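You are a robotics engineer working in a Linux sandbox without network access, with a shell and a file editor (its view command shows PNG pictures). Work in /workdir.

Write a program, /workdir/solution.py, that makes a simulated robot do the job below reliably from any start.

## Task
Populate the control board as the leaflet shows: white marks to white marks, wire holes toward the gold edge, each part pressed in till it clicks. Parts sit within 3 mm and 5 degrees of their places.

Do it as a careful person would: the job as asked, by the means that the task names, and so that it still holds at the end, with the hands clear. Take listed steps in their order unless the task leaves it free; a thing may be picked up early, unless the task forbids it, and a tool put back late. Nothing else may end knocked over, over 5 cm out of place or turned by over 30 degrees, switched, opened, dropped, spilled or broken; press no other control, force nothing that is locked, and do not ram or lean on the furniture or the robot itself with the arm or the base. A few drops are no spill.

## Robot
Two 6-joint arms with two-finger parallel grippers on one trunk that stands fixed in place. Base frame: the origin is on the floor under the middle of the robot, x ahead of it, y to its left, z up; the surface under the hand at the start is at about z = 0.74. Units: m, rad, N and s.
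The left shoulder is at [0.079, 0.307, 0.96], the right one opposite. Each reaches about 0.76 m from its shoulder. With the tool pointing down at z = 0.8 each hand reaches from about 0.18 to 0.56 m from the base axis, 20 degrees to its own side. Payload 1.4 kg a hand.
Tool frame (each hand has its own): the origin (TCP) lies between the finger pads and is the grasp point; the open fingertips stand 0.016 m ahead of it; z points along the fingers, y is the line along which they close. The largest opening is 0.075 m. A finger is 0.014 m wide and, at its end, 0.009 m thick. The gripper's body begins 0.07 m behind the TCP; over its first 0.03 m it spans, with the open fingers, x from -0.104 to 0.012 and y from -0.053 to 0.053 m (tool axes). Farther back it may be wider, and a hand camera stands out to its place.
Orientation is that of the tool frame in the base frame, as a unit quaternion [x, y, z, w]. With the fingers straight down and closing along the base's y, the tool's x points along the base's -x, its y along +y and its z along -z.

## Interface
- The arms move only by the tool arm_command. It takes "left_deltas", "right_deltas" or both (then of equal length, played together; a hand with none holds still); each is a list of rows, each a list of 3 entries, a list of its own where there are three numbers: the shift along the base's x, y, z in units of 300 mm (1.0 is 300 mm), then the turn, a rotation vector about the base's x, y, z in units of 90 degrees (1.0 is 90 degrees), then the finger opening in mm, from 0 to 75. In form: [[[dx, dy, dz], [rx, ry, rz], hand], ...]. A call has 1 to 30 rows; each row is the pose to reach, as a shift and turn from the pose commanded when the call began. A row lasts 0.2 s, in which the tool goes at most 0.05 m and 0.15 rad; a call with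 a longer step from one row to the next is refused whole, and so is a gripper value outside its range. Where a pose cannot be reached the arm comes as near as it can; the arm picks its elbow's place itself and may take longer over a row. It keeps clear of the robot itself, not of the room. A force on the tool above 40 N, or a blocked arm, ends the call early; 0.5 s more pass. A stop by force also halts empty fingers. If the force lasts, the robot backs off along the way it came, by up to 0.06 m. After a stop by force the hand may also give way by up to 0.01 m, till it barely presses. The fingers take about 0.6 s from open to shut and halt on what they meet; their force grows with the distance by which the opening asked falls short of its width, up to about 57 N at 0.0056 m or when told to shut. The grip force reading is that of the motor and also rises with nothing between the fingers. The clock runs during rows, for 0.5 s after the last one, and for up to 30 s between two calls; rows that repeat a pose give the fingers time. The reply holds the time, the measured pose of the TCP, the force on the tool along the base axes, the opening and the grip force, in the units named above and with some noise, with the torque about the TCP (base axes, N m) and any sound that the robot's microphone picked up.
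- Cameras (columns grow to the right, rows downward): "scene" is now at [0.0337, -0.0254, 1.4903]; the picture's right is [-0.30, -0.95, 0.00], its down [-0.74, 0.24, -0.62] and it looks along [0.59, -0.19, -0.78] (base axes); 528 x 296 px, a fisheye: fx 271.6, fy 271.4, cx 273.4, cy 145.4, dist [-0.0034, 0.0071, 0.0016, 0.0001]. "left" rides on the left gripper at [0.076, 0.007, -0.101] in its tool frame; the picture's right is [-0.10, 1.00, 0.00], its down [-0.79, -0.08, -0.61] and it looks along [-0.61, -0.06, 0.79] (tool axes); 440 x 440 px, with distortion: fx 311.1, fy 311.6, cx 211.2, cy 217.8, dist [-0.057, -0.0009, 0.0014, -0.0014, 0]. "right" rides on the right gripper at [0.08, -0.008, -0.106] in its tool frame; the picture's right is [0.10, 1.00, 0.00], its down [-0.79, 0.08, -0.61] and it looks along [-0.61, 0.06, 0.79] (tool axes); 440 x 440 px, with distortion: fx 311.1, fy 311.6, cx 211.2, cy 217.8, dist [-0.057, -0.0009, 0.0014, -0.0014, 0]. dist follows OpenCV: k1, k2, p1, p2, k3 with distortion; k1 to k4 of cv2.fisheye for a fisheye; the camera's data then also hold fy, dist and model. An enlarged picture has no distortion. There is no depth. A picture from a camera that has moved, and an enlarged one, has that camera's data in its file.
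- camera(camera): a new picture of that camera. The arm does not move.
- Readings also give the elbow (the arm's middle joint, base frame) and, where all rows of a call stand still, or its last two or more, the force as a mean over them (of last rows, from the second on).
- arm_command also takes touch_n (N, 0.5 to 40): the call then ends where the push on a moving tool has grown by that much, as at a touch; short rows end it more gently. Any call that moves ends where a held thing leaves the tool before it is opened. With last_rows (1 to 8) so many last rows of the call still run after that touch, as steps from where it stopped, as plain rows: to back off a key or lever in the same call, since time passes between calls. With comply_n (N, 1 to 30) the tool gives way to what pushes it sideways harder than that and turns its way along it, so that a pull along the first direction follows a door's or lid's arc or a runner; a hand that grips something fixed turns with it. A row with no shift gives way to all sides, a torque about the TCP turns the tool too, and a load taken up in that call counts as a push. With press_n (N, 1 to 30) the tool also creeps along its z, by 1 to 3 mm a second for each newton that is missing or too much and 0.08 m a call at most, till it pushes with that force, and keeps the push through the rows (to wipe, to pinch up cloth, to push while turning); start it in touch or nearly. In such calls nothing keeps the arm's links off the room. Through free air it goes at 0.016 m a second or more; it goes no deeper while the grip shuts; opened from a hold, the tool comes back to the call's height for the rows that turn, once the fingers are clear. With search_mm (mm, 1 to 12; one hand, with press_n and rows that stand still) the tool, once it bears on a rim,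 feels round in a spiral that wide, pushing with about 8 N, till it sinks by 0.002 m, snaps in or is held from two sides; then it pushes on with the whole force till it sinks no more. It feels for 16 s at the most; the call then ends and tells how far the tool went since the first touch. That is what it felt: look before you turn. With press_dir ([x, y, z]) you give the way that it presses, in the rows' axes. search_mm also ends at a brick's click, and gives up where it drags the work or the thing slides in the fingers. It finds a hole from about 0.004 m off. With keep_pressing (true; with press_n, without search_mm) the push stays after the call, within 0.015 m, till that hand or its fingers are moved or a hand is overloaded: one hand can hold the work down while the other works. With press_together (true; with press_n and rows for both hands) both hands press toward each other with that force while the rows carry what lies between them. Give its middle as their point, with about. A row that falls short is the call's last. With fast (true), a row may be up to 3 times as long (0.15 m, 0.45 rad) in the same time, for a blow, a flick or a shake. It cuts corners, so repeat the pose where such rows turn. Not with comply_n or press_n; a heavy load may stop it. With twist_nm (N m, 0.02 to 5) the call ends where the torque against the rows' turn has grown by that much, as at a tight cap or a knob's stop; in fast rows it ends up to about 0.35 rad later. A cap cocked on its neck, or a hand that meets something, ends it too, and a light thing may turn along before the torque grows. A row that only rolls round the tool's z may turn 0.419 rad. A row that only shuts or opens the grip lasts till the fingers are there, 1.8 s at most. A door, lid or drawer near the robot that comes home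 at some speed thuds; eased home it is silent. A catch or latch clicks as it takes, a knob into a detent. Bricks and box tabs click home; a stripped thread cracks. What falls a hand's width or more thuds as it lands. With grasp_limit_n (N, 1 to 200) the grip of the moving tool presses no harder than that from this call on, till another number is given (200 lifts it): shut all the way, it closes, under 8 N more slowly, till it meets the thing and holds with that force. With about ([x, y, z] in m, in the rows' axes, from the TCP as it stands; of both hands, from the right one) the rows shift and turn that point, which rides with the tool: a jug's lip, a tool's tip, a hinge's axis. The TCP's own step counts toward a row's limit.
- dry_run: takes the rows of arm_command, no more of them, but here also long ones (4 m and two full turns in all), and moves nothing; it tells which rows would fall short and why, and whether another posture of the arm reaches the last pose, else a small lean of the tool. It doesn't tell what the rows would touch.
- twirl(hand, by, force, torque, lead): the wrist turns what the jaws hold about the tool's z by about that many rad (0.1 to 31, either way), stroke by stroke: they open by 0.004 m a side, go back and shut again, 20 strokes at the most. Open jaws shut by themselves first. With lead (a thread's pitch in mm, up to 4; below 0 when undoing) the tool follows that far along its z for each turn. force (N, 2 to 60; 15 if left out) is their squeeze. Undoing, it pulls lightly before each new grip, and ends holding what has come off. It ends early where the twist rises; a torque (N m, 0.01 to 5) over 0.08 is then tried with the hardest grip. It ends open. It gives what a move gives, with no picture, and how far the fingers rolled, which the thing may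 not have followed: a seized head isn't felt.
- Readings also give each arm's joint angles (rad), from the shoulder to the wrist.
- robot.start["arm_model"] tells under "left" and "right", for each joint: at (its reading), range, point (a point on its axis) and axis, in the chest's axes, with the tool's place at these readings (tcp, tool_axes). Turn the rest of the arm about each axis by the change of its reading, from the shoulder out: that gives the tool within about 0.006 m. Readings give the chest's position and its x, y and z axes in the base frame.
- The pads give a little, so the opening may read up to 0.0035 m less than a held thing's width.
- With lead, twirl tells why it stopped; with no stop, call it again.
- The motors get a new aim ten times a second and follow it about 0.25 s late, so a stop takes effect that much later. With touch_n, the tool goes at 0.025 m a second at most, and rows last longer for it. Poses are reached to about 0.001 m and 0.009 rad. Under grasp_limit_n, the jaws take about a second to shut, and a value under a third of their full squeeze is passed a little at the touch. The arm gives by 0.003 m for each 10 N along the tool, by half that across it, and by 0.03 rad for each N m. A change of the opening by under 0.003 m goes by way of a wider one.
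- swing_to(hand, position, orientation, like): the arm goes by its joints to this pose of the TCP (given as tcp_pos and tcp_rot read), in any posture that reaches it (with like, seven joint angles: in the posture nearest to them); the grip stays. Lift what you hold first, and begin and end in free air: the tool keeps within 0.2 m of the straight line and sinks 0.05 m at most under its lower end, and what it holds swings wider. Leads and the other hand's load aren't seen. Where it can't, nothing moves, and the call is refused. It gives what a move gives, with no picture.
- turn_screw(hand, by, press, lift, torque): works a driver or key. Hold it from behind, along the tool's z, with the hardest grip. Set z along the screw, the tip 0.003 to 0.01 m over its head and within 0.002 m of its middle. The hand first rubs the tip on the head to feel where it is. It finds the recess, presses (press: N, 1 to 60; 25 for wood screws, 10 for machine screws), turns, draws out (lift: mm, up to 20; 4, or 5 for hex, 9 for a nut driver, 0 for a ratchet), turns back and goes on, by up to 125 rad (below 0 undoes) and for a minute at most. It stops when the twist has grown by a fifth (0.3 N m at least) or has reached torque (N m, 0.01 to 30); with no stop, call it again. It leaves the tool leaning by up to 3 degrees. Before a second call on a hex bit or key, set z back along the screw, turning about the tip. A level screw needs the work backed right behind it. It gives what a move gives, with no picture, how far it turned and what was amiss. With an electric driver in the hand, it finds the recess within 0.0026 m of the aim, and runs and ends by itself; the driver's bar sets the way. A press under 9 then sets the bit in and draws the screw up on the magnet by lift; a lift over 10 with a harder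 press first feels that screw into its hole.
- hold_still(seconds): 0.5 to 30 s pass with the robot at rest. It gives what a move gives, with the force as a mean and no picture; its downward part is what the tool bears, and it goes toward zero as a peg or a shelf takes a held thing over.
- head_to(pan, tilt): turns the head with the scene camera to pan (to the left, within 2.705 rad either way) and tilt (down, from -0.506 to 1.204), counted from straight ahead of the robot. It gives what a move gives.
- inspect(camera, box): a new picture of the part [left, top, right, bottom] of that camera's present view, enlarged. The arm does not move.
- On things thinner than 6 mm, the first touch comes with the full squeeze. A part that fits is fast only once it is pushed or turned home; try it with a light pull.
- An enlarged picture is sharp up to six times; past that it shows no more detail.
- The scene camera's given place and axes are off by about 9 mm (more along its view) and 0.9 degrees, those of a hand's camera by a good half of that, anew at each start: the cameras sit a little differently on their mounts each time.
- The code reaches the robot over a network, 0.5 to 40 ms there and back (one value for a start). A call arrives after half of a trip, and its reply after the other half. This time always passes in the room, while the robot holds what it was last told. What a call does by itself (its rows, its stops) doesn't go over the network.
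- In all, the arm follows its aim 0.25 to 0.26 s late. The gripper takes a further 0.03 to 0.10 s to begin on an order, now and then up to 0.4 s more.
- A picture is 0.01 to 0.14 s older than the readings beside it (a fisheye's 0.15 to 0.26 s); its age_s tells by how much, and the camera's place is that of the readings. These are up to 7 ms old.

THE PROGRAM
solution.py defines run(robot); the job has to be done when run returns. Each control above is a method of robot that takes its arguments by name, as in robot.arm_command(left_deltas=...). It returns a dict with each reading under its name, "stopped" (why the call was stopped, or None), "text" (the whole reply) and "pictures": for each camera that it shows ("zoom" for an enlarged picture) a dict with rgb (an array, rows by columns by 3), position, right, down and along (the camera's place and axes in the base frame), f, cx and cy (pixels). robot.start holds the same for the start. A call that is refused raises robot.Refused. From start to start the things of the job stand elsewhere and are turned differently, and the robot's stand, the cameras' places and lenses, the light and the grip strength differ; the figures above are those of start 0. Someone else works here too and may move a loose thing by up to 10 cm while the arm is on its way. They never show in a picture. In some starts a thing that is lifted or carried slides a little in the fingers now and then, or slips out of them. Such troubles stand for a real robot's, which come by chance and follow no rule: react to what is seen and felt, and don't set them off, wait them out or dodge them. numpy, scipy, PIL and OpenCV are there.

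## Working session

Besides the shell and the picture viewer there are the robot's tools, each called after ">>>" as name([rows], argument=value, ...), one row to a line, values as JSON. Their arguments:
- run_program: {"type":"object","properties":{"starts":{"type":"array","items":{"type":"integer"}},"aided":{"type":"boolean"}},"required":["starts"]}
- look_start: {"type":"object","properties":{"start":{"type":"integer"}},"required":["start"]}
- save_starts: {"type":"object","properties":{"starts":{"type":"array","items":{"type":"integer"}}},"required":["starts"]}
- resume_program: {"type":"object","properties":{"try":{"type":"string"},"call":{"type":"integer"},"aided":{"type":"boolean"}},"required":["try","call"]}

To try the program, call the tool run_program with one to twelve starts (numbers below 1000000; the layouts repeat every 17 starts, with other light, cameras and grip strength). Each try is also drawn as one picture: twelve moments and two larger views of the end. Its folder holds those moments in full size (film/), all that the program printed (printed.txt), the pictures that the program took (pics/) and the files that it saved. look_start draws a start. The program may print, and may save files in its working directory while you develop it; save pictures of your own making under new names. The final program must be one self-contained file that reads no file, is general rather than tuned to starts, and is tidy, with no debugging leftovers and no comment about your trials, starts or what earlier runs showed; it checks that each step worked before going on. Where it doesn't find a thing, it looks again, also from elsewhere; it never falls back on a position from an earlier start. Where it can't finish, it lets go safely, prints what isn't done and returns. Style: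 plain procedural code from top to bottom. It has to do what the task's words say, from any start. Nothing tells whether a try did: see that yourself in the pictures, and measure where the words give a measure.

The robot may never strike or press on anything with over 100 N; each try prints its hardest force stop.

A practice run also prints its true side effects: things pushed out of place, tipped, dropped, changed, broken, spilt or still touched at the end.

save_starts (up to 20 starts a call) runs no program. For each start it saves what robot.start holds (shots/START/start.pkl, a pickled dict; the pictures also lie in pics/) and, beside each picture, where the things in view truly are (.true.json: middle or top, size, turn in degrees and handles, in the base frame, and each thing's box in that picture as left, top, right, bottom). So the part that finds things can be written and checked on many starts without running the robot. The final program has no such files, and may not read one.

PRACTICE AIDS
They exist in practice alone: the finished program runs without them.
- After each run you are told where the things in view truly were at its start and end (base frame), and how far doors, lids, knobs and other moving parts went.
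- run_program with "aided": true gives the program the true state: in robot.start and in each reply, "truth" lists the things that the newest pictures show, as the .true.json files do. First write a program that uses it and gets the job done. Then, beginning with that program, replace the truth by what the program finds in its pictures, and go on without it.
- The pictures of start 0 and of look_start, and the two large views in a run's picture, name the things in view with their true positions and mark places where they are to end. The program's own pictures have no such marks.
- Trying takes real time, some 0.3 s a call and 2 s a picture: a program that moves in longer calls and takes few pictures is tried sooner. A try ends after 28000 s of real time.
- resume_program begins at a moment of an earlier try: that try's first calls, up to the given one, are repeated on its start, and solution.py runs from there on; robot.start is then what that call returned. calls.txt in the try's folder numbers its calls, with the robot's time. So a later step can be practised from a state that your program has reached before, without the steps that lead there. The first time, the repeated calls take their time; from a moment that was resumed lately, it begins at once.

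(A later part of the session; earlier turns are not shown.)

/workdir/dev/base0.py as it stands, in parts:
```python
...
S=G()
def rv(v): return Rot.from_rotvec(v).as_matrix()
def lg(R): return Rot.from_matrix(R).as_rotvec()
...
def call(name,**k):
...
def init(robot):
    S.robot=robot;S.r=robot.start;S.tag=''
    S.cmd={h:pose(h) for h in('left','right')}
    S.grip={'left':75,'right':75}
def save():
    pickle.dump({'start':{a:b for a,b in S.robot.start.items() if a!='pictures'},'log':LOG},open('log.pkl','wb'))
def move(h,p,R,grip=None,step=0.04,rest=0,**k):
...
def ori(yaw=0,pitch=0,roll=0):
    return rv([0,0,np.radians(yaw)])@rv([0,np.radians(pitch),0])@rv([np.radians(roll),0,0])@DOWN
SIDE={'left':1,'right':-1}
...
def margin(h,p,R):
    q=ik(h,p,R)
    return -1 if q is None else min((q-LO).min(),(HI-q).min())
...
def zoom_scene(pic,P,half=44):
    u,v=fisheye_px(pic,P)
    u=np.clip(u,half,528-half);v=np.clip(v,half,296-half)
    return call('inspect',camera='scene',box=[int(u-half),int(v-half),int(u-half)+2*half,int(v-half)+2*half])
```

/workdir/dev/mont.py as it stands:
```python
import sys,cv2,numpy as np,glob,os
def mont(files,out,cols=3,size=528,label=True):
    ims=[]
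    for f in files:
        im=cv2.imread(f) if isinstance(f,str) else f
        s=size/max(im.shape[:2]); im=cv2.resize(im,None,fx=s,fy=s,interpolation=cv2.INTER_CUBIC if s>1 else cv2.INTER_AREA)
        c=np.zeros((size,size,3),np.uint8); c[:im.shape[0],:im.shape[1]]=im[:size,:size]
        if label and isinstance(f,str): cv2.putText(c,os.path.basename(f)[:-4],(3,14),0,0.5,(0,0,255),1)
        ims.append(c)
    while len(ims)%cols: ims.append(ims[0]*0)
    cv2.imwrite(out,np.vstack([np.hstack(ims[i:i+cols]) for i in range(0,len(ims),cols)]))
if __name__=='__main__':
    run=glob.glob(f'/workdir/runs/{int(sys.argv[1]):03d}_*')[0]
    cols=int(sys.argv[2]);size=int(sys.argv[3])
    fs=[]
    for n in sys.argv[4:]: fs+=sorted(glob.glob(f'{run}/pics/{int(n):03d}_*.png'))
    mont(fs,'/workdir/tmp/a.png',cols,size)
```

>>> run_program(starts=[9,10,11,12,13,14,15,16], aided=true)

```text
start 9: the program ran to its end; ended at 7 s after 14 calls; force stops 0; side effects: none; picture: runs/006_start9/film.png
truly, at the start (base frame, m): long chip middle [0.387, 0.157, 0.745], turned -21.0 degrees; short chip middle [0.399, 0.252, 0.745], turned -105.0 degrees; round blue capacitor middle [0.53, -0.26, 0.767], turned -144.0 degrees; round blue capacitor middle [0.53, -0.36, 0.767], turned -144.0 degrees; black plug-in relay middle [0.665, 0.052, 0.755], turned -22.0 degrees; orange plug-in relay middle [0.545, 0.346, 0.755], turned 144.0 degrees; orange plug-in relay middle [0.542, 0.191, 0.755], turned 106.0 degrees; black plug-in relay middle [0.457, 0.236, 0.755], turned 93.0 degrees; red plug-in fuse middle [0.49, -0.23, 0.743], turned 45.0 degrees; yellow plug-in fuse middle [0.451, -0.291, 0.745], turned 123.0 degrees; purple plug-in fuse middle [0.419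, -0.431, 0.743], turned 126.0 degrees; green terminal plug middle [0.378, -0.204, 0.751], turned -161.0 degrees; grey terminal plug middle [0.623, -0.195, 0.751], turned 74.0 degrees; white spacer middle [0.582, 0.154, 0.754], turned -53.0 degrees; white spacer middle [0.517, 0.149, 0.754], turned 65.0 degrees; display module middle [0.628, 0.245, 0.745], turned -84.0 degrees
truly, at the end (base frame, m): long chip middle [0.387, 0.157, 0.745], turned -21.0 degrees; short chip middle [0.399, 0.252, 0.745], turned -105.0 degrees; round blue capacitor middle [0.53, -0.26, 0.767], turned -144.0 degrees; round blue capacitor middle [0.53, -0.31, 0.767], turned -144.0 degrees; round blue capacitor middle [0.53, -0.36, 0.767], turned -144.0 degrees; black plug-in relay middle [0.665, 0.052, 0.755], turned -22.0 degrees; orange plug-in relay middle [0.545, 0.346, 0.755], turned 144.0 degrees; orange plug-in relay middle [0.542, 0.191, 0.755], turned 106.0 degrees; black plug-in relay middle [0.457, 0.236, 0.755], turned 93.0 degrees; green terminal plug middle [0.378, -0.204, 0.751], turned -161.0 degrees; grey terminal plug middle [0.623, -0.195, 0.751], turned 74.0 degrees; white spacer middle [0.582, 0.154, 0.754], turned -53.0 degrees; white spacer middle [0.517, 0.149, 0.754], turned 65.0 degrees; display module middle [0.628, 0.245, 0.745], turned -84.0 degrees
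left cmd [0.12 0.56 1.  ] err mm [-1.6 -2.2  0.5] deg [ 0.5  0.7 -0.5] F [0.0, -2.6, -2.3] None [] 0.87
right cmd [ 0.12 -0.56  1.  ] err mm [ 0.7  1.1 -0.4] deg [-0.3  0.   0.4] F [-1.0, 2.8, -1.9] None [] 0.91

start 10: the program ran to its end; ended at 7 s after 14 calls; force stops 0; side effects: none; picture: runs/006_start10/film.png
truly, at the start (base frame, m): long chip middle [0.42, 0.369, 0.745], turned 167.0 degrees; short chip middle [0.358, 0.446, 0.745], turned -83.0 degrees; round blue capacitor middle [0.48, -0.16, 0.767], turned -144.0 degrees; round blue capacitor middle [0.48, -0.21, 0.767], turned -144.0 degrees; round blue capacitor middle [0.48, -0.26, 0.767], turned -144.0 degrees; black plug-in relay middle [0.543, 0.367, 0.755], turned 35.0 degrees; orange plug-in relay middle [0.32, 0.144, 0.755], turned 29.0 degrees; orange plug-in relay middle [0.574, 0.068, 0.755], turned -37.0 degrees; black plug-in relay middle [0.46, 0.311, 0.755], turned 154.0 degrees; red plug-in fuse middle [0.338, -0.246, 0.743], turned 157.0 degrees; yellow plug-in fuse middle [0.544, -0.166, 0.743], turned 15.0 degrees; green terminal plug middle [0.343, -0.317, 0.751], turned 101.0 degrees; white spacer middle [0.553, -0.086, 0.754], turned -7.0 degrees; white spacer middle [0.59, -0.046, 0.754], turned -18.0 degrees; display module middle [0.575, 0.214, 0.745], turned 61.0 degrees
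truly, at the end (base frame, m): long chip middle [0.42, 0.369, 0.745], turned 167.0 degrees; short chip middle [0.358, 0.446, 0.745], turned -83.0 degrees; round blue capacitor middle [0.48, -0.16, 0.767], turned -144.0 degrees; round blue capacitor middle [0.48, -0.21, 0.767], turned -144.0 degrees; round blue capacitor middle [0.48, -0.26, 0.767], turned -144.0 degrees; black plug-in relay middle [0.543, 0.367, 0.755], turned 35.0 degrees; orange plug-in relay middle [0.32, 0.144, 0.755], turned 29.0 degrees; orange plug-in relay middle [0.574, 0.068, 0.755], turned -37.0 degrees; black plug-in relay middle [0.46, 0.311, 0.755], turned 154.0 degrees; green terminal plug middle [0.343, -0.317, 0.751], turned 101.0 degrees; grey terminal plug middle [0.648, -0.077, 0.751], turned -85.0 degrees; white spacer middle [0.553, -0.086, 0.754], turned -7.0 degrees; white spacer middle [0.59, -0.046, 0.754], turned -18.0 degrees; display module middle [0.575, 0.214, 0.745], turned 61.0 degrees
left cmd [0.12 0.56 1.  ] err mm [ 0.3 -0.7 -1.6] deg [ 0.3  0.  -0.7] F [-0.4, -1.5, -0.5] None [] 0.87
right cmd [ 0.12 -0.56  1.  ] err mm [-0.4  2.4 -1. ] deg [0.1 0.1 0.6] F [-1.1, 4.8, -2.9] None [] 0.84

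start 11: the program ran to its end; ended at 8 s after 14 calls; force stops 0; side effects: none; picture: runs/006_start11/film.png
truly, at the start (base frame, m): long chip middle [0.268, 0.201, 0.745], turned 104.0 degrees; short chip middle [0.28, 0.27, 0.745], turned -79.0 degrees; round blue capacitor middle [0.38, -0.21, 0.767], turned -144.0 degrees; round blue capacitor middle [0.38, -0.26, 0.767], turned -144.0 degrees; round blue capacitor middle [0.38, -0.31, 0.767], turned -144.0 degrees; black plug-in relay middle [0.344, 0.378, 0.755], turned -21.0 degrees; orange plug-in relay middle [0.317, 0.432, 0.755], turned -5.0 degrees; orange plug-in relay middle [0.574, 0.266, 0.755], turned -5.0 degrees; black plug-in relay middle [0.338, 0.3, 0.755], turned 179.0 degrees; red plug-in fuse middle [0.437, -0.364, 0.743], turned -27.0 degrees; yellow plug-in fuse middle [0.484, -0.01, 0.743], turned -8.0 degrees; purple plug-in fuse middle [0.537, -0.075, 0.743], turned 175.0 degrees; green terminal plug middle [0.228, -0.171, 0.751], turned -165.0 degrees; grey terminal plug middle [0.53, -0.241, 0.751], turned -9.0 degrees; white spacer middle [0.547, 0.076, 0.754], turned -113.0 degrees; white spacer middle [0.383, 0.216, 0.754], turned -28.0 degrees
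truly, at the end (base frame, m): long chip middle [0.268, 0.201, 0.745], turned 104.0 degrees; short chip middle [0.28, 0.27, 0.745], turned -79.0 degrees; round blue capacitor middle [0.38, -0.21, 0.767], turned -144.0 degrees; round blue capacitor middle [0.38, -0.26, 0.767], turned -144.0 degrees; round blue capacitor middle [0.38, -0.31, 0.767], turned -144.0 degrees; black plug-in relay middle [0.344, 0.378, 0.755], turned -21.0 degrees; orange plug-in relay middle [0.317, 0.432, 0.755], turned -5.0 degrees; orange plug-in relay middle [0.574, 0.266, 0.755], turned -5.0 degrees; black plug-in relay middle [0.338, 0.3, 0.755], turned 179.0 degrees; yellow plug-in fuse middle [0.484, -0.01, 0.743], turned -8.0 degrees; purple plug-in fuse middle [0.537, -0.075, 0.743], turned 175.0 degrees; green terminal plug middle [0.228, -0.171, 0.751], turned -165.0 degrees; white spacer middle [0.547, 0.076, 0.754], turned -113.0 degrees; white spacer middle [0.383, 0.216, 0.754], turned -28.0 degrees; display module middle [0.512, 0.279, 0.745], turned 91.0 degrees
left cmd [0.12 0.56 1.  ] err mm [-3.4  1.8 -0.1] deg [ 0.5  0.4 -0.1] F [0.1, -3.3, -2.3] None [] 0.96
right cmd [ 0.12 -0.56  1.  ] err mm [-2.6  0.8 -3. ] deg [-0.3  0.2 -0.1] F [-0.1, 1.7, -0.5] None [] 1.07

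start 12: the program ran to its end; ended at 8 s after 14 calls; force stops 0; side effects: none; picture: runs/006_start12/film.png
truly, at the start (base frame, m): long chip middle [0.517, 0.082, 0.745], turned 54.0 degrees; short chip middle [0.425, 0.175, 0.745], turned -149.0 degrees; round blue capacitor middle [0.38, -0.31, 0.767], turned -144.0 degrees; round blue capacitor middle [0.38, -0.36, 0.767], turned -144.0 degrees; round blue capacitor middle [0.38, -0.41, 0.767], turned -144.0 degrees; black plug-in relay middle [0.445, 0.331, 0.755], turned 88.0 degrees; orange plug-in relay middle [0.589, 0.247, 0.755], turned -50.0 degrees; orange plug-in relay middle [0.42, 0.248, 0.755], turned 68.0 degrees; black plug-in relay middle [0.354, 0.209, 0.755], turned 95.0 degrees; red plug-in fuse middle [0.233, -0.279, 0.743], turned 159.0 degrees; yellow plug-in fuse middle [0.398, -0.256, 0.743], turned -45.0 degrees; purple plug-in fuse middle [0.267, -0.469, 0.743], turned 83.0 degrees; green terminal plug middle [0.478, -0.432, 0.751], turned 119.0 degrees; grey terminal plug middle [0.22, -0.439, 0.751], turned -163.0 degrees; white spacer middle [0.461, -0.27, 0.754], turned 90.0 degrees; white spacer middle [0.482, -0.202, 0.754], turned -92.0 degrees
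truly, at the end (base frame, m): long chip middle [0.517, 0.082, 0.745], turned 54.0 degrees; short chip middle [0.425, 0.175, 0.745], turned -149.0 degrees; round blue capacitor middle [0.38, -0.31, 0.767], turned -144.0 degrees; round blue capacitor middle [0.38, -0.36, 0.767], turned -144.0 degrees; round blue capacitor middle [0.38, -0.41, 0.767], turned -144.0 degrees; black plug-in relay middle [0.445, 0.331, 0.755], turned 88.0 degrees; orange plug-in relay middle [0.589, 0.247, 0.755], turned -50.0 degrees; orange plug-in relay middle [0.42, 0.248, 0.755], turned 68.0 degrees; black plug-in relay middle [0.354, 0.209, 0.755], turned 95.0 degrees; red plug-in fuse middle [0.233, -0.279, 0.743], turned 159.0 degrees; yellow plug-in fuse middle [0.398, -0.256, 0.743], turned -45.0 degrees; purple plug-in fuse middle [0.267, -0.469, 0.743], turned 83.0 degrees; green terminal plug middle [0.478, -0.432, 0.751], turned 119.0 degrees; grey terminal plug middle [0.22, -0.439, 0.751], turned -163.0 degrees; white spacer middle [0.461, -0.27, 0.754], turned 90.0 degrees; display module middle [0.262, 0.098, 0.745], turned 8.0 degrees
left cmd [0.12 0.56 1.  ] err mm [ 0.3 -1.9 -0.1] deg [ 0.3  0.1 -0.5] F [0.5, -3.1, -2.2] None [] 1.34
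right cmd [ 0.12 -0.56  1.  ] err mm [-1.6  0.5  0.1] deg [-0.2 -0.1 -0. ] F [0.1, 1.7, -1.5] None [] 0.93

start 13: the program ran to its end; ended at 7 s after 14 calls; force stops 0; side effects: none; picture: runs/006_start13/film.png
truly, at the start (base frame, m): long chip middle [0.323, 0.312, 0.745], turned 54.0 degrees; short chip middle [0.313, 0.431, 0.745], turned 53.0 degrees; round blue capacitor middle [0.43, -0.11, 0.767], turned -144.0 degrees; round blue capacitor middle [0.43, -0.16, 0.767], turned -144.0 degrees; round blue capacitor middle [0.43, -0.21, 0.767], turned -144.0 degrees; black plug-in relay middle [0.455, 0.488, 0.755], turned 19.0 degrees; orange plug-in relay middle [0.572, 0.291, 0.755], turned -82.0 degrees; orange plug-in relay middle [0.562, 0.175, 0.755], turned 151.0 degrees; black plug-in relay middle [0.271, 0.298, 0.755], turned -73.0 degrees; red plug-in fuse middle [0.605, -0.178, 0.743], turned 22.0 degrees; yellow plug-in fuse middle [0.505, 0.144, 0.743], turned -115.0 degrees; purple plug-in fuse middle [0.588, 0.065, 0.743], turned -110.0 degrees; green terminal plug middle [0.488, -0.053, 0.751], turned -1.0 degrees; grey terminal plug middle [0.373, -0.126, 0.751], turned -108.0 degrees; white spacer middle [0.566, 0.111, 0.754], turned -15.0 degrees; white spacer middle [0.255, -0.011, 0.754], turned 147.0 degrees
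truly, at the end (base frame, m): long chip middle [0.323, 0.312, 0.745], turned 54.0 degrees; short chip middle [0.313, 0.431, 0.745], turned 53.0 degrees; round blue capacitor middle [0.43, -0.11, 0.767], turned -144.0 degrees; round blue capacitor middle [0.43, -0.16, 0.767], turned -144.0 degrees; round blue capacitor middle [0.43, -0.21, 0.767], turned -144.0 degrees; black plug-in relay middle [0.455, 0.488, 0.755], turned 19.0 degrees; orange plug-in relay middle [0.572, 0.291, 0.755], turned -82.0 degrees; orange plug-in relay middle [0.562, 0.175, 0.755], turned 151.0 degrees; black plug-in relay middle [0.271, 0.298, 0.755], turned -73.0 degrees; red plug-in fuse middle [0.605, -0.178, 0.743], turned 22.0 degrees; yellow plug-in fuse middle [0.505, 0.144, 0.743], turned -115.0 degrees; purple plug-in fuse middle [0.588, 0.065, 0.743], turned -110.0 degrees; green terminal plug middle [0.488, -0.053, 0.751], turned -1.0 degrees; grey terminal plug middle [0.373, -0.126, 0.751], turned -108.0 degrees; white spacer middle [0.566, 0.111, 0.754], turned -15.0 degrees; white spacer middle [0.255, -0.011, 0.754], turned 147.0 degrees
left cmd [0.12 0.56 1.  ] err mm [ 0.7 -3.4 -1.1] deg [-0.1  0.2 -0.3] F [-0.4, -2.4, -2.2] None [] 1.04
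right cmd [ 0.12 -0.56  1.  ] err mm [-1.6  2.  -1.4] deg [0.2 0.  0.5] F [-1.2, 2.4, -1.7] None [] 1.09

start 14: the program ran to its end; ended at 8 s after 14 calls; force stops 0; side effects: none; picture: runs/006_start14/film.png
truly, at the start (base frame, m): long chip middle [0.42, 0.341, 0.745], turned 2.0 degrees; short chip middle [0.436, 0.121, 0.745], turned 116.0 degrees; round blue capacitor middle [0.43, -0.31, 0.767], turned -144.0 degrees; round blue capacitor middle [0.43, -0.36, 0.767], turned -144.0 degrees; round blue capacitor middle [0.43, -0.41, 0.767], turned -144.0 degrees; black plug-in relay middle [0.29, 0.194, 0.755], turned 44.0 degrees; orange plug-in relay middle [0.322, 0.099, 0.755], turned 109.0 degrees; orange plug-in relay middle [0.407, 0.249, 0.755], turned 54.0 degrees; black plug-in relay middle [0.276, -0.01, 0.755], turned 81.0 degrees; red plug-in fuse middle [0.516, -0.249, 0.743], turned -53.0 degrees; yellow plug-in fuse middle [0.614, -0.08, 0.743], turned 148.0 degrees; purple plug-in fuse middle [0.564, -0.436, 0.743], turned 24.0 degrees; green terminal plug middle [0.472, -0.275, 0.751], turned -91.0 degrees; grey terminal plug middle [0.552, -0.086, 0.751], turned 42.0 degrees; white spacer middle [0.267, 0.097, 0.754], turned 105.0 degrees; white spacer middle [0.434, -0.248, 0.754], turned 126.0 degrees
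truly, at the end (base frame, m): long chip middle [0.42, 0.341, 0.745], turned 2.0 degrees; short chip middle [0.436, 0.121, 0.745], turned 116.0 degrees; round blue capacitor middle [0.43, -0.31, 0.767], turned -144.0 degrees; round blue capacitor middle [0.43, -0.36, 0.767], turned -144.0 degrees; round blue capacitor middle [0.43, -0.41, 0.767], turned -144.0 degrees; black plug-in relay middle [0.29, 0.194, 0.755], turned 44.0 degrees; orange plug-in relay middle [0.322, 0.099, 0.755], turned 109.0 degrees; orange plug-in relay middle [0.407, 0.249, 0.755], turned 54.0 degrees; black plug-in relay middle [0.276, -0.01, 0.755], turned 81.0 degrees; red plug-in fuse middle [0.516, -0.249, 0.743], turned -53.0 degrees; yellow plug-in fuse middle [0.614, -0.08, 0.743], turned 148.0 degrees; green terminal plug middle [0.472, -0.275, 0.751], turned -91.0 degrees; grey terminal plug middle [0.552, -0.086, 0.751], turned 42.0 degrees; white spacer middle [0.267, 0.097, 0.754], turned 105.0 degrees; white spacer middle [0.434, -0.248, 0.754], turned 126.0 degrees; display module middle [0.298, 0.283, 0.745], turned -103.0 degrees
left cmd [0.12 0.56 1.  ] err mm [-1.6 -1.8 -0.3] deg [ 0.2  0.1 -0.1] F [-1.4, -3.1, -3.8] None [] 1.24
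right cmd [ 0.12 -0.56  1.  ] err mm [0.8 5.5 0.8] deg [ 0.1 -0.1  0.4] F [-0.2, 2.5, -2.6] None [] 0.99

start 15: the program ran to its end; ended at 7 s after 14 calls; force stops 0; side effects: none; picture: runs/006_start15/film.png
truly, at the start (base frame, m): long chip middle [0.583, 0.354, 0.745], turned 23.0 degrees; short chip middle [0.608, 0.123, 0.745], turned 47.0 degrees; round blue capacitor middle [0.48, -0.26, 0.767], turned -144.0 degrees; round blue capacitor middle [0.48, -0.31, 0.767], turned -144.0 degrees; round blue capacitor middle [0.48, -0.36, 0.767], turned -144.0 degrees; black plug-in relay middle [0.399, 0.451, 0.755], turned 42.0 degrees; orange plug-in relay middle [0.558, 0.255, 0.755], turned 62.0 degrees; orange plug-in relay middle [0.349, 0.349, 0.755], turned 85.0 degrees; black plug-in relay middle [0.316, 0.108, 0.755], turned -66.0 degrees; green terminal plug middle [0.672, -0.101, 0.751], turned 124.0 degrees; grey terminal plug middle [0.306, -0.348, 0.751], turned -21.0 degrees; white spacer middle [0.484, 0.144, 0.754], turned -144.0 degrees; display module middle [0.419, 0.261, 0.745], turned 172.0 degrees
truly, at the end (base frame, m): long chip middle [0.583, 0.354, 0.745], turned 23.0 degrees; short chip middle [0.608, 0.123, 0.745], turned 47.0 degrees; round blue capacitor middle [0.48, -0.26, 0.767], turned -144.0 degrees; round blue capacitor middle [0.48, -0.31, 0.767], turned -144.0 degrees; round blue capacitor middle [0.48, -0.36, 0.767], turned -144.0 degrees; black plug-in relay middle [0.399, 0.451, 0.755], turned 42.0 degrees; orange plug-in relay middle [0.558, 0.255, 0.755], turned 62.0 degrees; orange plug-in relay middle [0.349, 0.349, 0.755], turned 85.0 degrees; black plug-in relay middle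 [0.316, 0.108, 0.755], turned -66.0 degrees; red plug-in fuse middle [0.569, -0.284, 0.743], turned -132.0 degrees; yellow plug-in fuse middle [0.625, -0.143, 0.743], turned -180.0 degrees; purple plug-in fuse middle [0.62, -0.246, 0.743], turned -5.0 degrees; green terminal plug middle [0.672, -0.101, 0.751], turned 124.0 degrees; grey terminal plug middle [0.306, -0.348, 0.751], turned -21.0 degrees; white spacer middle [0.484, 0.144, 0.754], turned -144.0 degrees; display module middle [0.419, 0.261, 0.745], turned 172.0 degrees
left cmd [0.12 0.56 1.  ] err mm [-0.5 -3.1  0. ] deg [ 0.3  0.2 -0.5] F [-1.0, -1.0, -0.9] None [] 0.95
right cmd [ 0.12 -0.56  1.  ] err mm [ 0.1 -0.1  0.3] deg [0.  0.  0.5] F [-1.0, 2.1, -1.0] None [] 0.97

start 16: the program ran to its end; ended at 7 s after 14 calls; force stops 0; side effects: none; picture: runs/006_start16/film.png
truly, at the start (base frame, m): long chip middle [0.51, 0.385, 0.745], turned 7.0 degrees; short chip middle [0.393, 0.3, 0.745], turned 124.0 degrees; round blue capacitor middle [0.48, -0.26, 0.767], turned -144.0 degrees; round blue capacitor middle [0.48, -0.31, 0.767], turned -144.0 degrees; round blue capacitor middle [0.48, -0.36, 0.767], turned -144.0 degrees; black plug-in relay middle [0.634, 0.058, 0.755], turned 178.0 degrees; orange plug-in relay middle [0.396, 0.155, 0.755], turned -179.0 degrees; orange plug-in relay middle [0.402, 0.226, 0.755], turned -76.0 degrees; black plug-in relay middle [0.415, 0.363, 0.755], turned -62.0 degrees; red plug-in fuse middle [0.647, -0.375, 0.743], turned 43.0 degrees; yellow plug-in fuse middle [0.604, 0.008, 0.743], turned 76.0 degrees; purple plug-in fuse middle [0.483, -0.409, 0.743], turned -56.0 degrees; green terminal plug middle [0.64,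 -0.174, 0.751], turned 115.0 degrees; grey terminal plug middle [0.571, -0.203, 0.751], turned -105.0 degrees; white spacer middle [0.53, -0.21, 0.754], turned -62.0 degrees; white spacer middle [0.57, 0.064, 0.754], turned 57.0 degrees
truly, at the end (base frame, m): long chip middle [0.51, 0.385, 0.745], turned 7.0 degrees; short chip middle [0.393, 0.3, 0.745], turned 124.0 degrees; round blue capacitor middle [0.48, -0.26, 0.767], turned -144.0 degrees; round blue capacitor middle [0.48, -0.31, 0.767], turned -144.0 degrees; round blue capacitor middle [0.48, -0.36, 0.767], turned -144.0 degrees; black plug-in relay middle [0.634, 0.058, 0.755], turned 178.0 degrees; orange plug-in relay middle [0.396, 0.155, 0.755], turned -179.0 degrees; orange plug-in relay middle [0.402, 0.226, 0.755], turned -76.0 degrees; black plug-in relay middle [0.415, 0.363, 0.755], turned -62.0 degrees; yellow plug-in fuse middle [0.604, 0.008, 0.743], turned 76.0 degrees; green terminal plug middle [0.64, -0.174, 0.751], turned 115.0 degrees; grey terminal plug middle [0.571, -0.203, 0.751], turned -105.0 degrees; white spacer middle [0.53, -0.21, 0.754], turned -62.0 degrees; white spacer middle [0.57, 0.064, 0.754], turned 57.0 degrees; display module middle [0.556, 0.19, 0.745], turned 89.0 degrees
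left cmd [0.12 0.56 1.  ] err mm [ 0.1 -1.5 -1. ] deg [ 0.1 -0.2 -0.3] F [0.0, -1.9, -1.6] None [] 1.13
right cmd [ 0.12 -0.56  1.  ] err mm [0.7 0.8 0.4] deg [-0.   0.3  0.7] F [0.2, 3.6, -1.4] None [] 0.86
```

```bash
cd /workdir; ls -ld --time-style=full-iso runs/00[56]*/log.pkl; python3 - <<'E'
import sys;sys.path.insert(0,'dev')
from mont import *
fs=[glob.glob(f'runs/00[56]_start{s}/pics/005_zoom.png')[0] for s in (0,1,2,3,4,5,9,12,13)]
mont(fs,'tmp/a.png',3,528)
E
```

```text
-rw-r--r-- 1 agent agent 60558 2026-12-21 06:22:28.440067552 +0000 runs/005_start0/log.pkl
-rw-r--r-- 1 agent agent 60807 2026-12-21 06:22:44.824338031 +0000 runs/005_start1/log.pkl
-rw-r--r-- 1 agent agent 61119 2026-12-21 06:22:45.000579911 +0000 runs/005_start2/log.pkl
-rw-r--r-- 1 agent agent 61112 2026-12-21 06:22:44.304068099 +0000 runs/005_start3/log.pkl
-rw-r--r-- 1 agent agent 61140 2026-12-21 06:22:29.852067601 +0000 runs/005_start4/log.pkl
-rw-r--r-- 1 agent agent 61340 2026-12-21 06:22:56.872068532 +0000 runs/005_start5/log.pkl
-rw-r--r-- 1 agent agent 61328 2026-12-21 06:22:25.920067465 +0000 runs/005_start6/log.pkl
-rw-r--r-- 1 agent agent 55589 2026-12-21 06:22:43.063817348 +0000 runs/005_start7/log.pkl
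-rw-r--r-- 1 agent agent 58452 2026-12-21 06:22:26.220067476 +0000 runs/005_start8/log.pkl
-rw-r--r-- 1 agent agent 58696 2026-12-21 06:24:14.940071223 +0000 runs/006_start10/log.pkl
-rw-r--r-- 1 agent agent 61161 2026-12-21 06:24:13.380071169 +0000 runs/006_start11/log.pkl
-rw-r--r-- 1 agent agent 61344 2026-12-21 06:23:56.920070602 +0000 runs/006_start12/log.pkl
-rw-r--r-- 1 agent agent 61187 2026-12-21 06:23:56.920070602 +0000 runs/006_start13/log.pkl
-rw-r--r-- 1 agent agent 61325 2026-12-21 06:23:54.056392198 +0000 runs/006_start14/log.pkl
-rw-r--r-- 1 agent agent 55119 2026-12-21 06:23:52.552070451 +0000 runs/006_start15/log.pkl
-rw-r--r-- 1 agent agent 60852 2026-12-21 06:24:12.471583888 +0000 runs/006_start16/log.pkl
-rw-r--r-- 1 agent agent 60654 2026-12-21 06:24:13.432071171 +0000 runs/006_start9/log.pklTraceback (most recent call last):
  File "<stdin>", line 3, in <module>
IndexError: list index out of range
```

View /workdir/tmp/a.png

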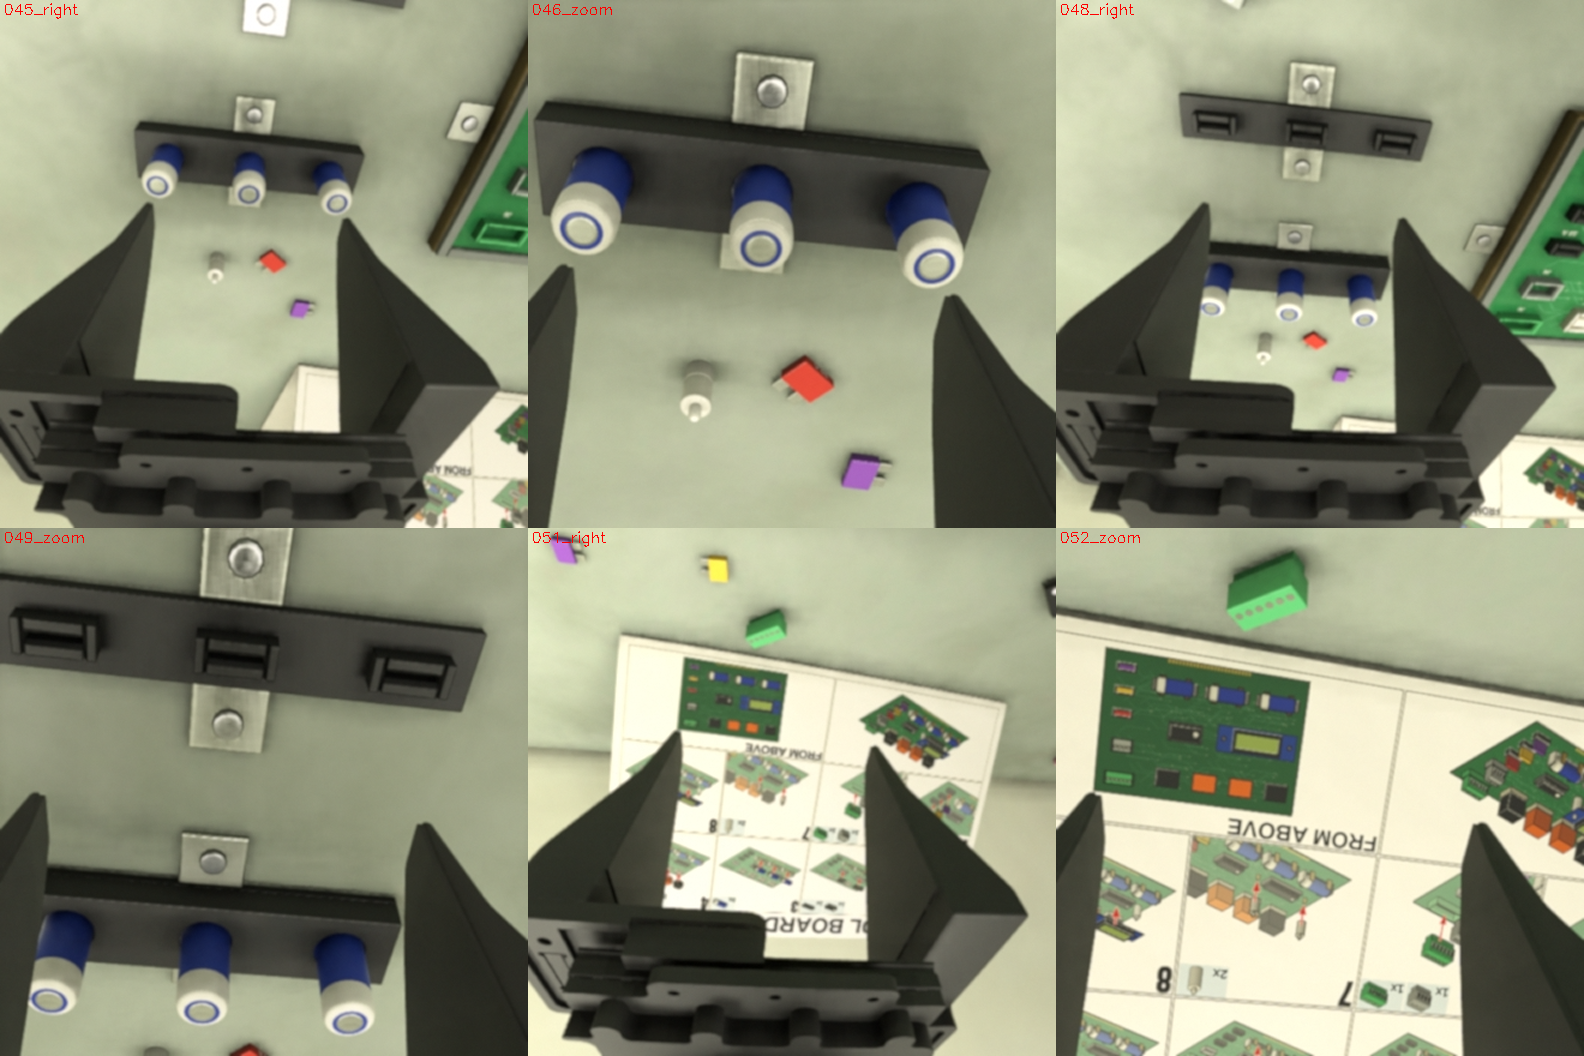

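```bash
cd /workdir; ls runs/005_start0/pics/*.png | xargs -n1 basename | tr '\n' ' '; cat runs/005_start0/calls.txt | tr '\n' ';'; sed -n 15,22p runs/004_start15/calls.txt | tr '\n' ';'; python3 - <<'E'
import sys;sys.path.insert(0,'dev')
from mont import *
fs=[sorted(glob.glob(f'runs/00[56]_start{s}/pics/*_zoom.png'))[0] for s in (0,1,2,3,4,5,9,12,13)]
mont(fs,'tmp/a.png',3,528)
E
```

```text
000_left.png 000_right.png 000_scene.png 005_scene.png 006_zoom.png 007_zoom.png 008_zoom.png 009_zoom.png 010_zoom.png 011_zoom.png 012_zoom.png 013_zoom.png 014_zoom.png 015_zoom.png 1 2.6 s arm_command;2 5.1 s arm_command;3 6.3 s head_to;4 6.4 s camera;5 6.4 s inspect;6 6.5 s inspect;7 6.5 s inspect;8 6.5 s inspect;9 6.6 s inspect;10 6.6 s inspect;11 6.7 s inspect;12 6.7 s inspect;13 6.8 s inspect;14 6.8 s inspect;15 8.7 s arm_command;16 8.7 s camera;17 8.8 s inspect;18 10.8 s arm_command;19 10.8 s camera;20 10.9 s inspect;21 11.6 s arm_command;22 11.7 s camera;
```

View /workdir/tmp/a.png

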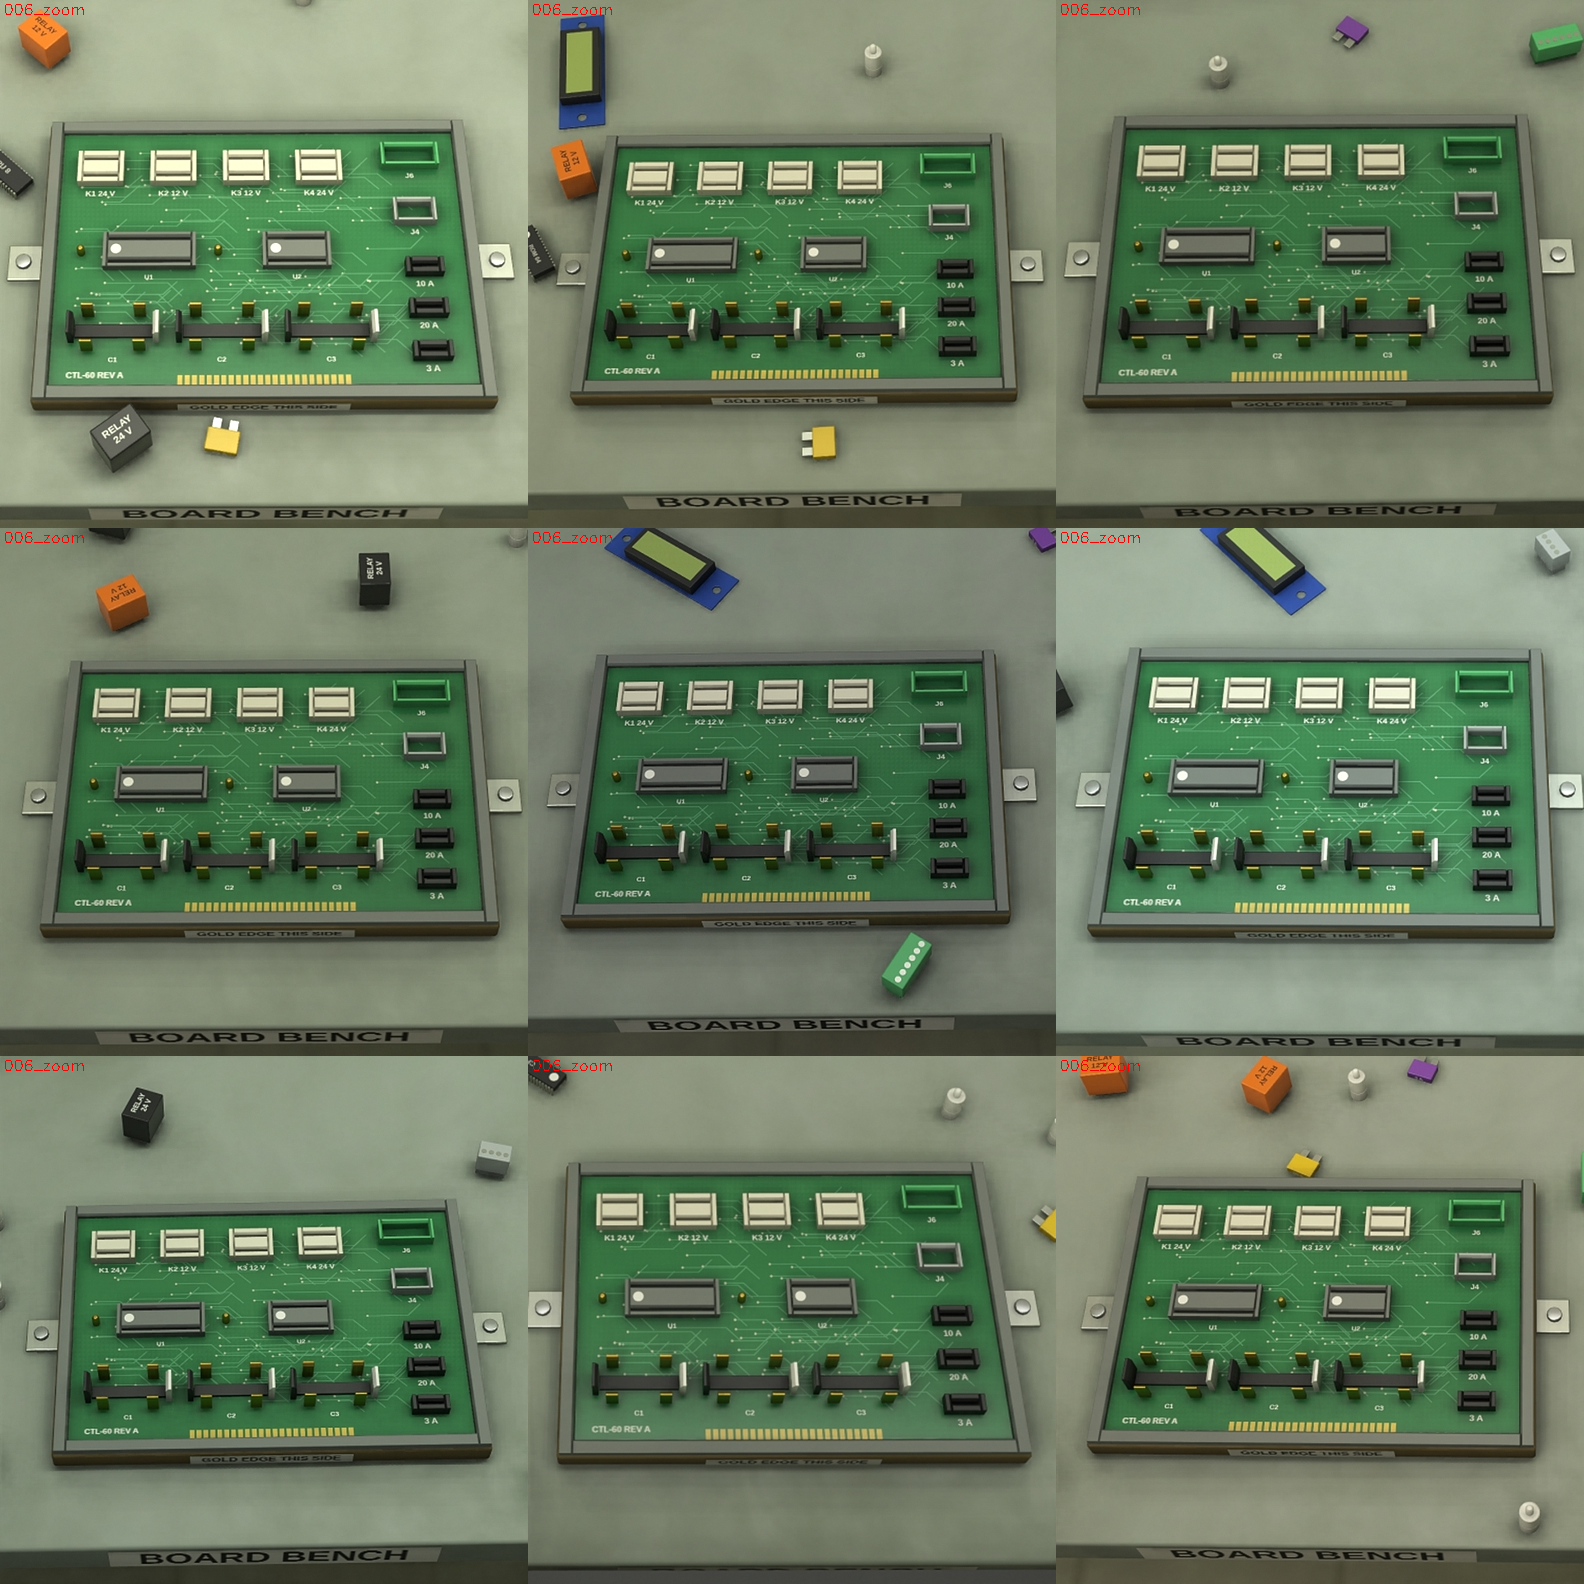

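```bash
cd /workdir; cat >> dev/base0.py <<'E'
HULL=np.array([[x,y,z] for x in(-0.104,0.012) for y in(-0.053,0.053) for z in(-0.07,-0.1)]+[[x,y,z] for x in(0.06,0.11) for y in(-0.03,0.03) for z in(-0.08,-0.13)]+[[0,y,0.016] for y in(-0.045,0.045)])
def path_ok(h,p0,R0,p1,R1,zmin=0.81,m=0.08,xmax=0.68):
    w=lg(R1@R0.T)
    for t in np.linspace(0,1,12):
        p=p0+(p1-p0)*t;R=rv(w*t)@R0
        P=p+HULL@R.T
        if margin(h,p,R)<m or P[:,2].min()<zmin or P[:,0].max()>xmax: return False
    return True
def board_guess(robot):
    c=[t['centre'] for t in robot.start['truth'] if 'capacitor' in t['name']]
    return np.array([c[0][0]-0.04,max(a[1] for a in c)+0.23,0.756])
E
cat dev/base0.py > solution.py; cat >> solution.py <<'E'
def run(robot):
    init(robot)
    B=board_guess(robot)
    rng=np.random.default_rng(int(abs(B[1])*1000))
    for h in SIDE: move(h,[0.12,SIDE[h]*0.56,1.0],ori(SIDE[h]*75))
    call('head_to',pan=0.0,tilt=1.0)
    pic=call('camera',camera='scene')['pictures']['scene']
    zoom_scene(pic,B,52)
    for h in SIDE:
        move(h,[0.34,SIDE[h]*0.2,0.9],ori(-SIDE[h]*20))
        n=0
        for tries in range(100000):
            R=rv(np.append(rng.normal(0,0.3,2),0))@ori(rng.uniform(-150,150))
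            T=B+[rng.uniform(-.06,.06),rng.uniform(-.09,.09),0]
            look=R@np.array([-0.35,0,0.94])
            if look[2]>-0.6: continue
            p=T-look*rng.uniform(0.17,0.3)-R@[0.078,0,-0.104]
            if not path_ok(h,*S.cmd[h],p,R,xmax=B[0]+0.22) or margin(h,p,R)<0.15: continue
            S.tag='cal'
            move(h,p,R,rest=1)
            call('inspect',camera=h,box=[90,0,330,240])
            n+=1
            if n==45: break
        S.tag=''
        for mid in ([0.34,SIDE[h]*0.2,0.9],[0.36,SIDE[h]*0.1,0.9]):
            if path_ok(h,*S.cmd[h],np.array(mid),ori(-SIDE[h]*20),m=0.0): break
        move(h,mid,ori(-SIDE[h]*20))
        move(h,[0.12,SIDE[h]*0.56,1.0],ori(SIDE[h]*75))
    save()
E
sed -i 's/^    print(h,.cmd.*$/    if os.environ.get("V") or r["stopped"] or "reach" in r["text"]: print(h,np.round(p,3),np.round((pm-p)*1e3,1),r["stopped"],"reach" in r["text"])/' solution.py dev/base0.py
```

```text
(no output)
```

>>> run_program(starts=[15,6,10,13], aided=true)

```text
start 15: the program ran to its end; ended at 286 s after 191 calls; force stops 0; side effects: none; picture: runs/007_start15/film.png
truly, at the start (base frame, m): long chip middle [0.583, 0.354, 0.745], turned 23.0 degrees; short chip middle [0.608, 0.123, 0.745], turned 47.0 degrees; round blue capacitor middle [0.48, -0.26, 0.767], turned -144.0 degrees; round blue capacitor middle [0.48, -0.31, 0.767], turned -144.0 degrees; round blue capacitor middle [0.48, -0.36, 0.767], turned -144.0 degrees; black plug-in relay middle [0.399, 0.451, 0.755], turned 42.0 degrees; orange plug-in relay middle [0.558, 0.255, 0.755], turned 62.0 degrees; orange plug-in relay middle [0.349, 0.349, 0.755], turned 85.0 degrees; black plug-in relay middle [0.316, 0.108, 0.755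], turned -66.0 degrees; green terminal plug middle [0.672, -0.101, 0.751], turned 124.0 degrees; grey terminal plug middle [0.306, -0.348, 0.751], turned -21.0 degrees; white spacer middle [0.484, 0.144, 0.754], turned -144.0 degrees; display module middle [0.419, 0.261, 0.745], turned 172.0 degrees
truly, at the end (base frame, m): long chip middle [0.583, 0.354, 0.745], turned 23.0 degrees; short chip middle [0.608, 0.123, 0.745], turned 47.0 degrees; round blue capacitor middle [0.48, -0.26, 0.767], turned -144.0 degrees; round blue capacitor middle [0.48, -0.31, 0.767], turned -144.0 degrees; round blue capacitor middle [0.48, -0.36, 0.767], turned -144.0 degrees; black plug-in relay middle [0.399, 0.451, 0.755], turned 42.0 degrees; orange plug-in relay middle [0.558, 0.255, 0.755], turned 62.0 degrees; orange plug-in relay middle [0.349, 0.349, 0.755], turned 85.0 degrees; black plug-in relay middle [0.316, 0.108, 0.755], turned -66.0 degrees; green terminal plug middle [0.672, -0.101, 0.751], turned 124.0 degrees; grey terminal plug middle [0.306, -0.348, 0.751], turned -21.0 degrees; white spacer middle [0.484, 0.144, 0.754], turned -144.0 degrees; display module middle [0.419, 0.261, 0.745], turned 172.0 degrees

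start 6: the program ran to its end; ended at 279 s after 191 calls; force stops 0; side effects: none; picture: runs/007_start6/film.png
truly, at the start (base frame, m): long chip middle [0.429, 0.459, 0.745], turned -145.0 degrees; short chip middle [0.261, 0.429, 0.745], turned -34.0 degrees; round blue capacitor middle [0.38, -0.11, 0.767], turned -144.0 degrees; round blue capacitor middle [0.38, -0.16, 0.767], turned -144.0 degrees; round blue capacitor middle [0.38, -0.21, 0.767], turned -144.0 degrees; black plug-in relay middle [0.244, 0.322, 0.755], turned -75.0 degrees; orange plug-in relay middle [0.537, 0.508, 0.755], turned 77.0 degrees; black plug-in relay middle [0.545, 0.228, 0.755], turned 7.0 degrees; red plug-in fuse middle [0.223, -0.067, 0.743], turned -164.0 degrees; yellow plug-in fuse middle [0.205, 0.006, 0.743], turned 100.0 degrees; purple plug-in fuse middle [0.247, -0.202, 0.743], turned -61.0 degrees; green terminal plug middle [0.536, -0.001, 0.751], turned -86.0 degrees; grey terminal plug middle [0.218, -0.245, 0.751], turned -81.0 degrees; white spacer middle [0.392, -0.065, 0.754], turned -77.0 degrees; white spacer middle [0.421, -0.25, 0.754], turned 81.0 degrees; display module middle [0.478, 0.359, 0.745], turned -102.0 degrees
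truly, at the end (base frame, m): long chip middle [0.429, 0.459, 0.745], turned -145.0 degrees; short chip middle [0.261, 0.429, 0.745], turned -34.0 degrees; round blue capacitor middle [0.38, -0.11, 0.767], turned -144.0 degrees; round blue capacitor middle [0.38, -0.16, 0.767], turned -144.0 degrees; round blue capacitor middle [0.38, -0.21, 0.767], turned -144.0 degrees; black plug-in relay middle [0.244, 0.322, 0.755], turned -75.0 degrees; orange plug-in relay middle [0.537, 0.508, 0.755], turned 77.0 degrees; orange plug-in relay middle [0.639, 0.35, 0.755], turned -122.0 degrees; black plug-in relay middle [0.545, 0.228, 0.755], turned 7.0 degrees; red plug-in fuse middle [0.223, -0.067, 0.743], turned -164.0 degrees; yellow plug-in fuse middle [0.205, 0.006, 0.743], turned 100.0 degrees; purple plug-in fuse middle [0.247, -0.202, 0.743], turned -61.0 degrees; green terminal plug middle [0.536, -0.001, 0.751], turned -86.0 degrees; grey terminal plug middle [0.218, -0.245, 0.751], turned -81.0 degrees; white spacer middle [0.392, -0.065, 0.754], turned -77.0 degrees; display module middle [0.478, 0.359, 0.745], turned -102.0 degrees

start 10: the program ran to its end; ended at 265 s after 191 calls; force stops 0; side effects: none; picture: runs/007_start10/film.png
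truly, at the start (base frame, m): long chip middle [0.42, 0.369, 0.745], turned 167.0 degrees; short chip middle [0.358, 0.446, 0.745], turned -83.0 degrees; round blue capacitor middle [0.48, -0.16, 0.767], turned -144.0 degrees; round blue capacitor middle [0.48, -0.21, 0.767], turned -144.0 degrees; round blue capacitor middle [0.48, -0.26, 0.767], turned -144.0 degrees; black plug-in relay middle [0.543, 0.367, 0.755], turned 35.0 degrees; orange plug-in relay middle [0.32, 0.144, 0.755], turned 29.0 degrees; orange plug-in relay middle [0.574, 0.068, 0.755], turned -37.0 degrees; black plug-in relay middle [0.46, 0.311, 0.755], turned 154.0 degrees; red plug-in fuse middle [0.338, -0.246, 0.743], turned 157.0 degrees; yellow plug-in fuse middle [0.544, -0.166, 0.743], turned 15.0 degrees; green terminal plug middle [0.343, -0.317, 0.751], turned 101.0 degrees; white spacer middle [0.553, -0.086, 0.754], turned -7.0 degrees; white spacer middle [0.59, -0.046, 0.754], turned -18.0 degrees; display module middle [0.575, 0.214, 0.745], turned 61.0 degrees
truly, at the end (base frame, m): long chip middle [0.42, 0.369, 0.745], turned 167.0 degrees; short chip middle [0.358, 0.446, 0.745], turned -83.0 degrees; round blue capacitor middle [0.48, -0.16, 0.767], turned -144.0 degrees; round blue capacitor middle [0.48, -0.21, 0.767], turned -144.0 degrees; round blue capacitor middle [0.48, -0.26, 0.767], turned -144.0 degrees; black plug-in relay middle [0.543, 0.367, 0.755], turned 35.0 degrees; orange plug-in relay middle [0.32, 0.144, 0.755], turned 29.0 degrees; orange plug-in relay middle [0.574, 0.068, 0.755], turned -37.0 degrees; black plug-in relay middle [0.46, 0.311, 0.755], turned 154.0 degrees; green terminal plug middle [0.343, -0.317, 0.751], turned 101.0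 degrees; grey terminal plug middle [0.648, -0.077, 0.751], turned -85.0 degrees; display module middle [0.575, 0.214, 0.745], turned 61.0 degrees

start 13: the program ran to its end; ended at 287 s after 191 calls; force stops 0; side effects: none; picture: runs/007_start13/film.png
truly, at the start (base frame, m): long chip middle [0.323, 0.312, 0.745], turned 54.0 degrees; short chip middle [0.313, 0.431, 0.745], turned 53.0 degrees; round blue capacitor middle [0.43, -0.11, 0.767], turned -144.0 degrees; round blue capacitor middle [0.43, -0.16, 0.767], turned -144.0 degrees; round blue capacitor middle [0.43, -0.21, 0.767], turned -144.0 degrees; black plug-in relay middle [0.455, 0.488, 0.755], turned 19.0 degrees; orange plug-in relay middle [0.572, 0.291, 0.755], turned -82.0 degrees; orange plug-in relay middle [0.562, 0.175, 0.755], turned 151.0 degrees; black plug-in relay middle [0.271, 0.298, 0.755], turned -73.0 degrees; red plug-in fuse middle [0.605, -0.178, 0.743], turned 22.0 degrees; yellow plug-in fuse middle [0.505, 0.144, 0.743], turned -115.0 degrees; purple plug-in fuse middle [0.588, 0.065, 0.743], turned -110.0 degrees; green terminal plug middle [0.488, -0.053, 0.751], turned -1.0 degrees; grey terminal plug middle [0.373, -0.126, 0.751], turned -108.0 degrees; white spacer middle [0.566, 0.111, 0.754], turned -15.0 degrees; white spacer middle [0.255, -0.011, 0.754], turned 147.0 degrees
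truly, at the end (base frame, m): long chip middle [0.323, 0.312, 0.745], turned 54.0 degrees; short chip middle [0.313, 0.431, 0.745], turned 53.0 degrees; round blue capacitor middle [0.43, -0.11, 0.767], turned -144.0 degrees; round blue capacitor middle [0.43, -0.16, 0.767], turned -144.0 degrees; round blue capacitor middle [0.43, -0.21, 0.767], turned -144.0 degrees; black plug-in relay middle [0.455, 0.488, 0.755], turned 19.0 degrees; orange plug-in relay middle [0.572, 0.291, 0.755], turned -82.0 degrees; orange plug-in relay middle [0.562, 0.175, 0.755], turned 151.0 degrees; black plug-in relay middle [0.271, 0.298, 0.755], turned -73.0 degrees; yellow plug-in fuse middle [0.505, 0.144, 0.743], turned -115.0 degrees; purple plug-in fuse middle [0.588, 0.065, 0.743], turned -110.0 degrees; green terminal plug middle [0.488, -0.053, 0.751], turned -1.0 degrees; grey terminal plug middle [0.373, -0.126, 0.751], turned -108.0 degrees; white spacer middle [0.566, 0.111, 0.754], turned -15.0 degrees; white spacer middle [0.255, -0.011, 0.754], turned 147.0 degrees; display module middle [0.44, 0.367, 0.745], turned -12.0 degrees
```

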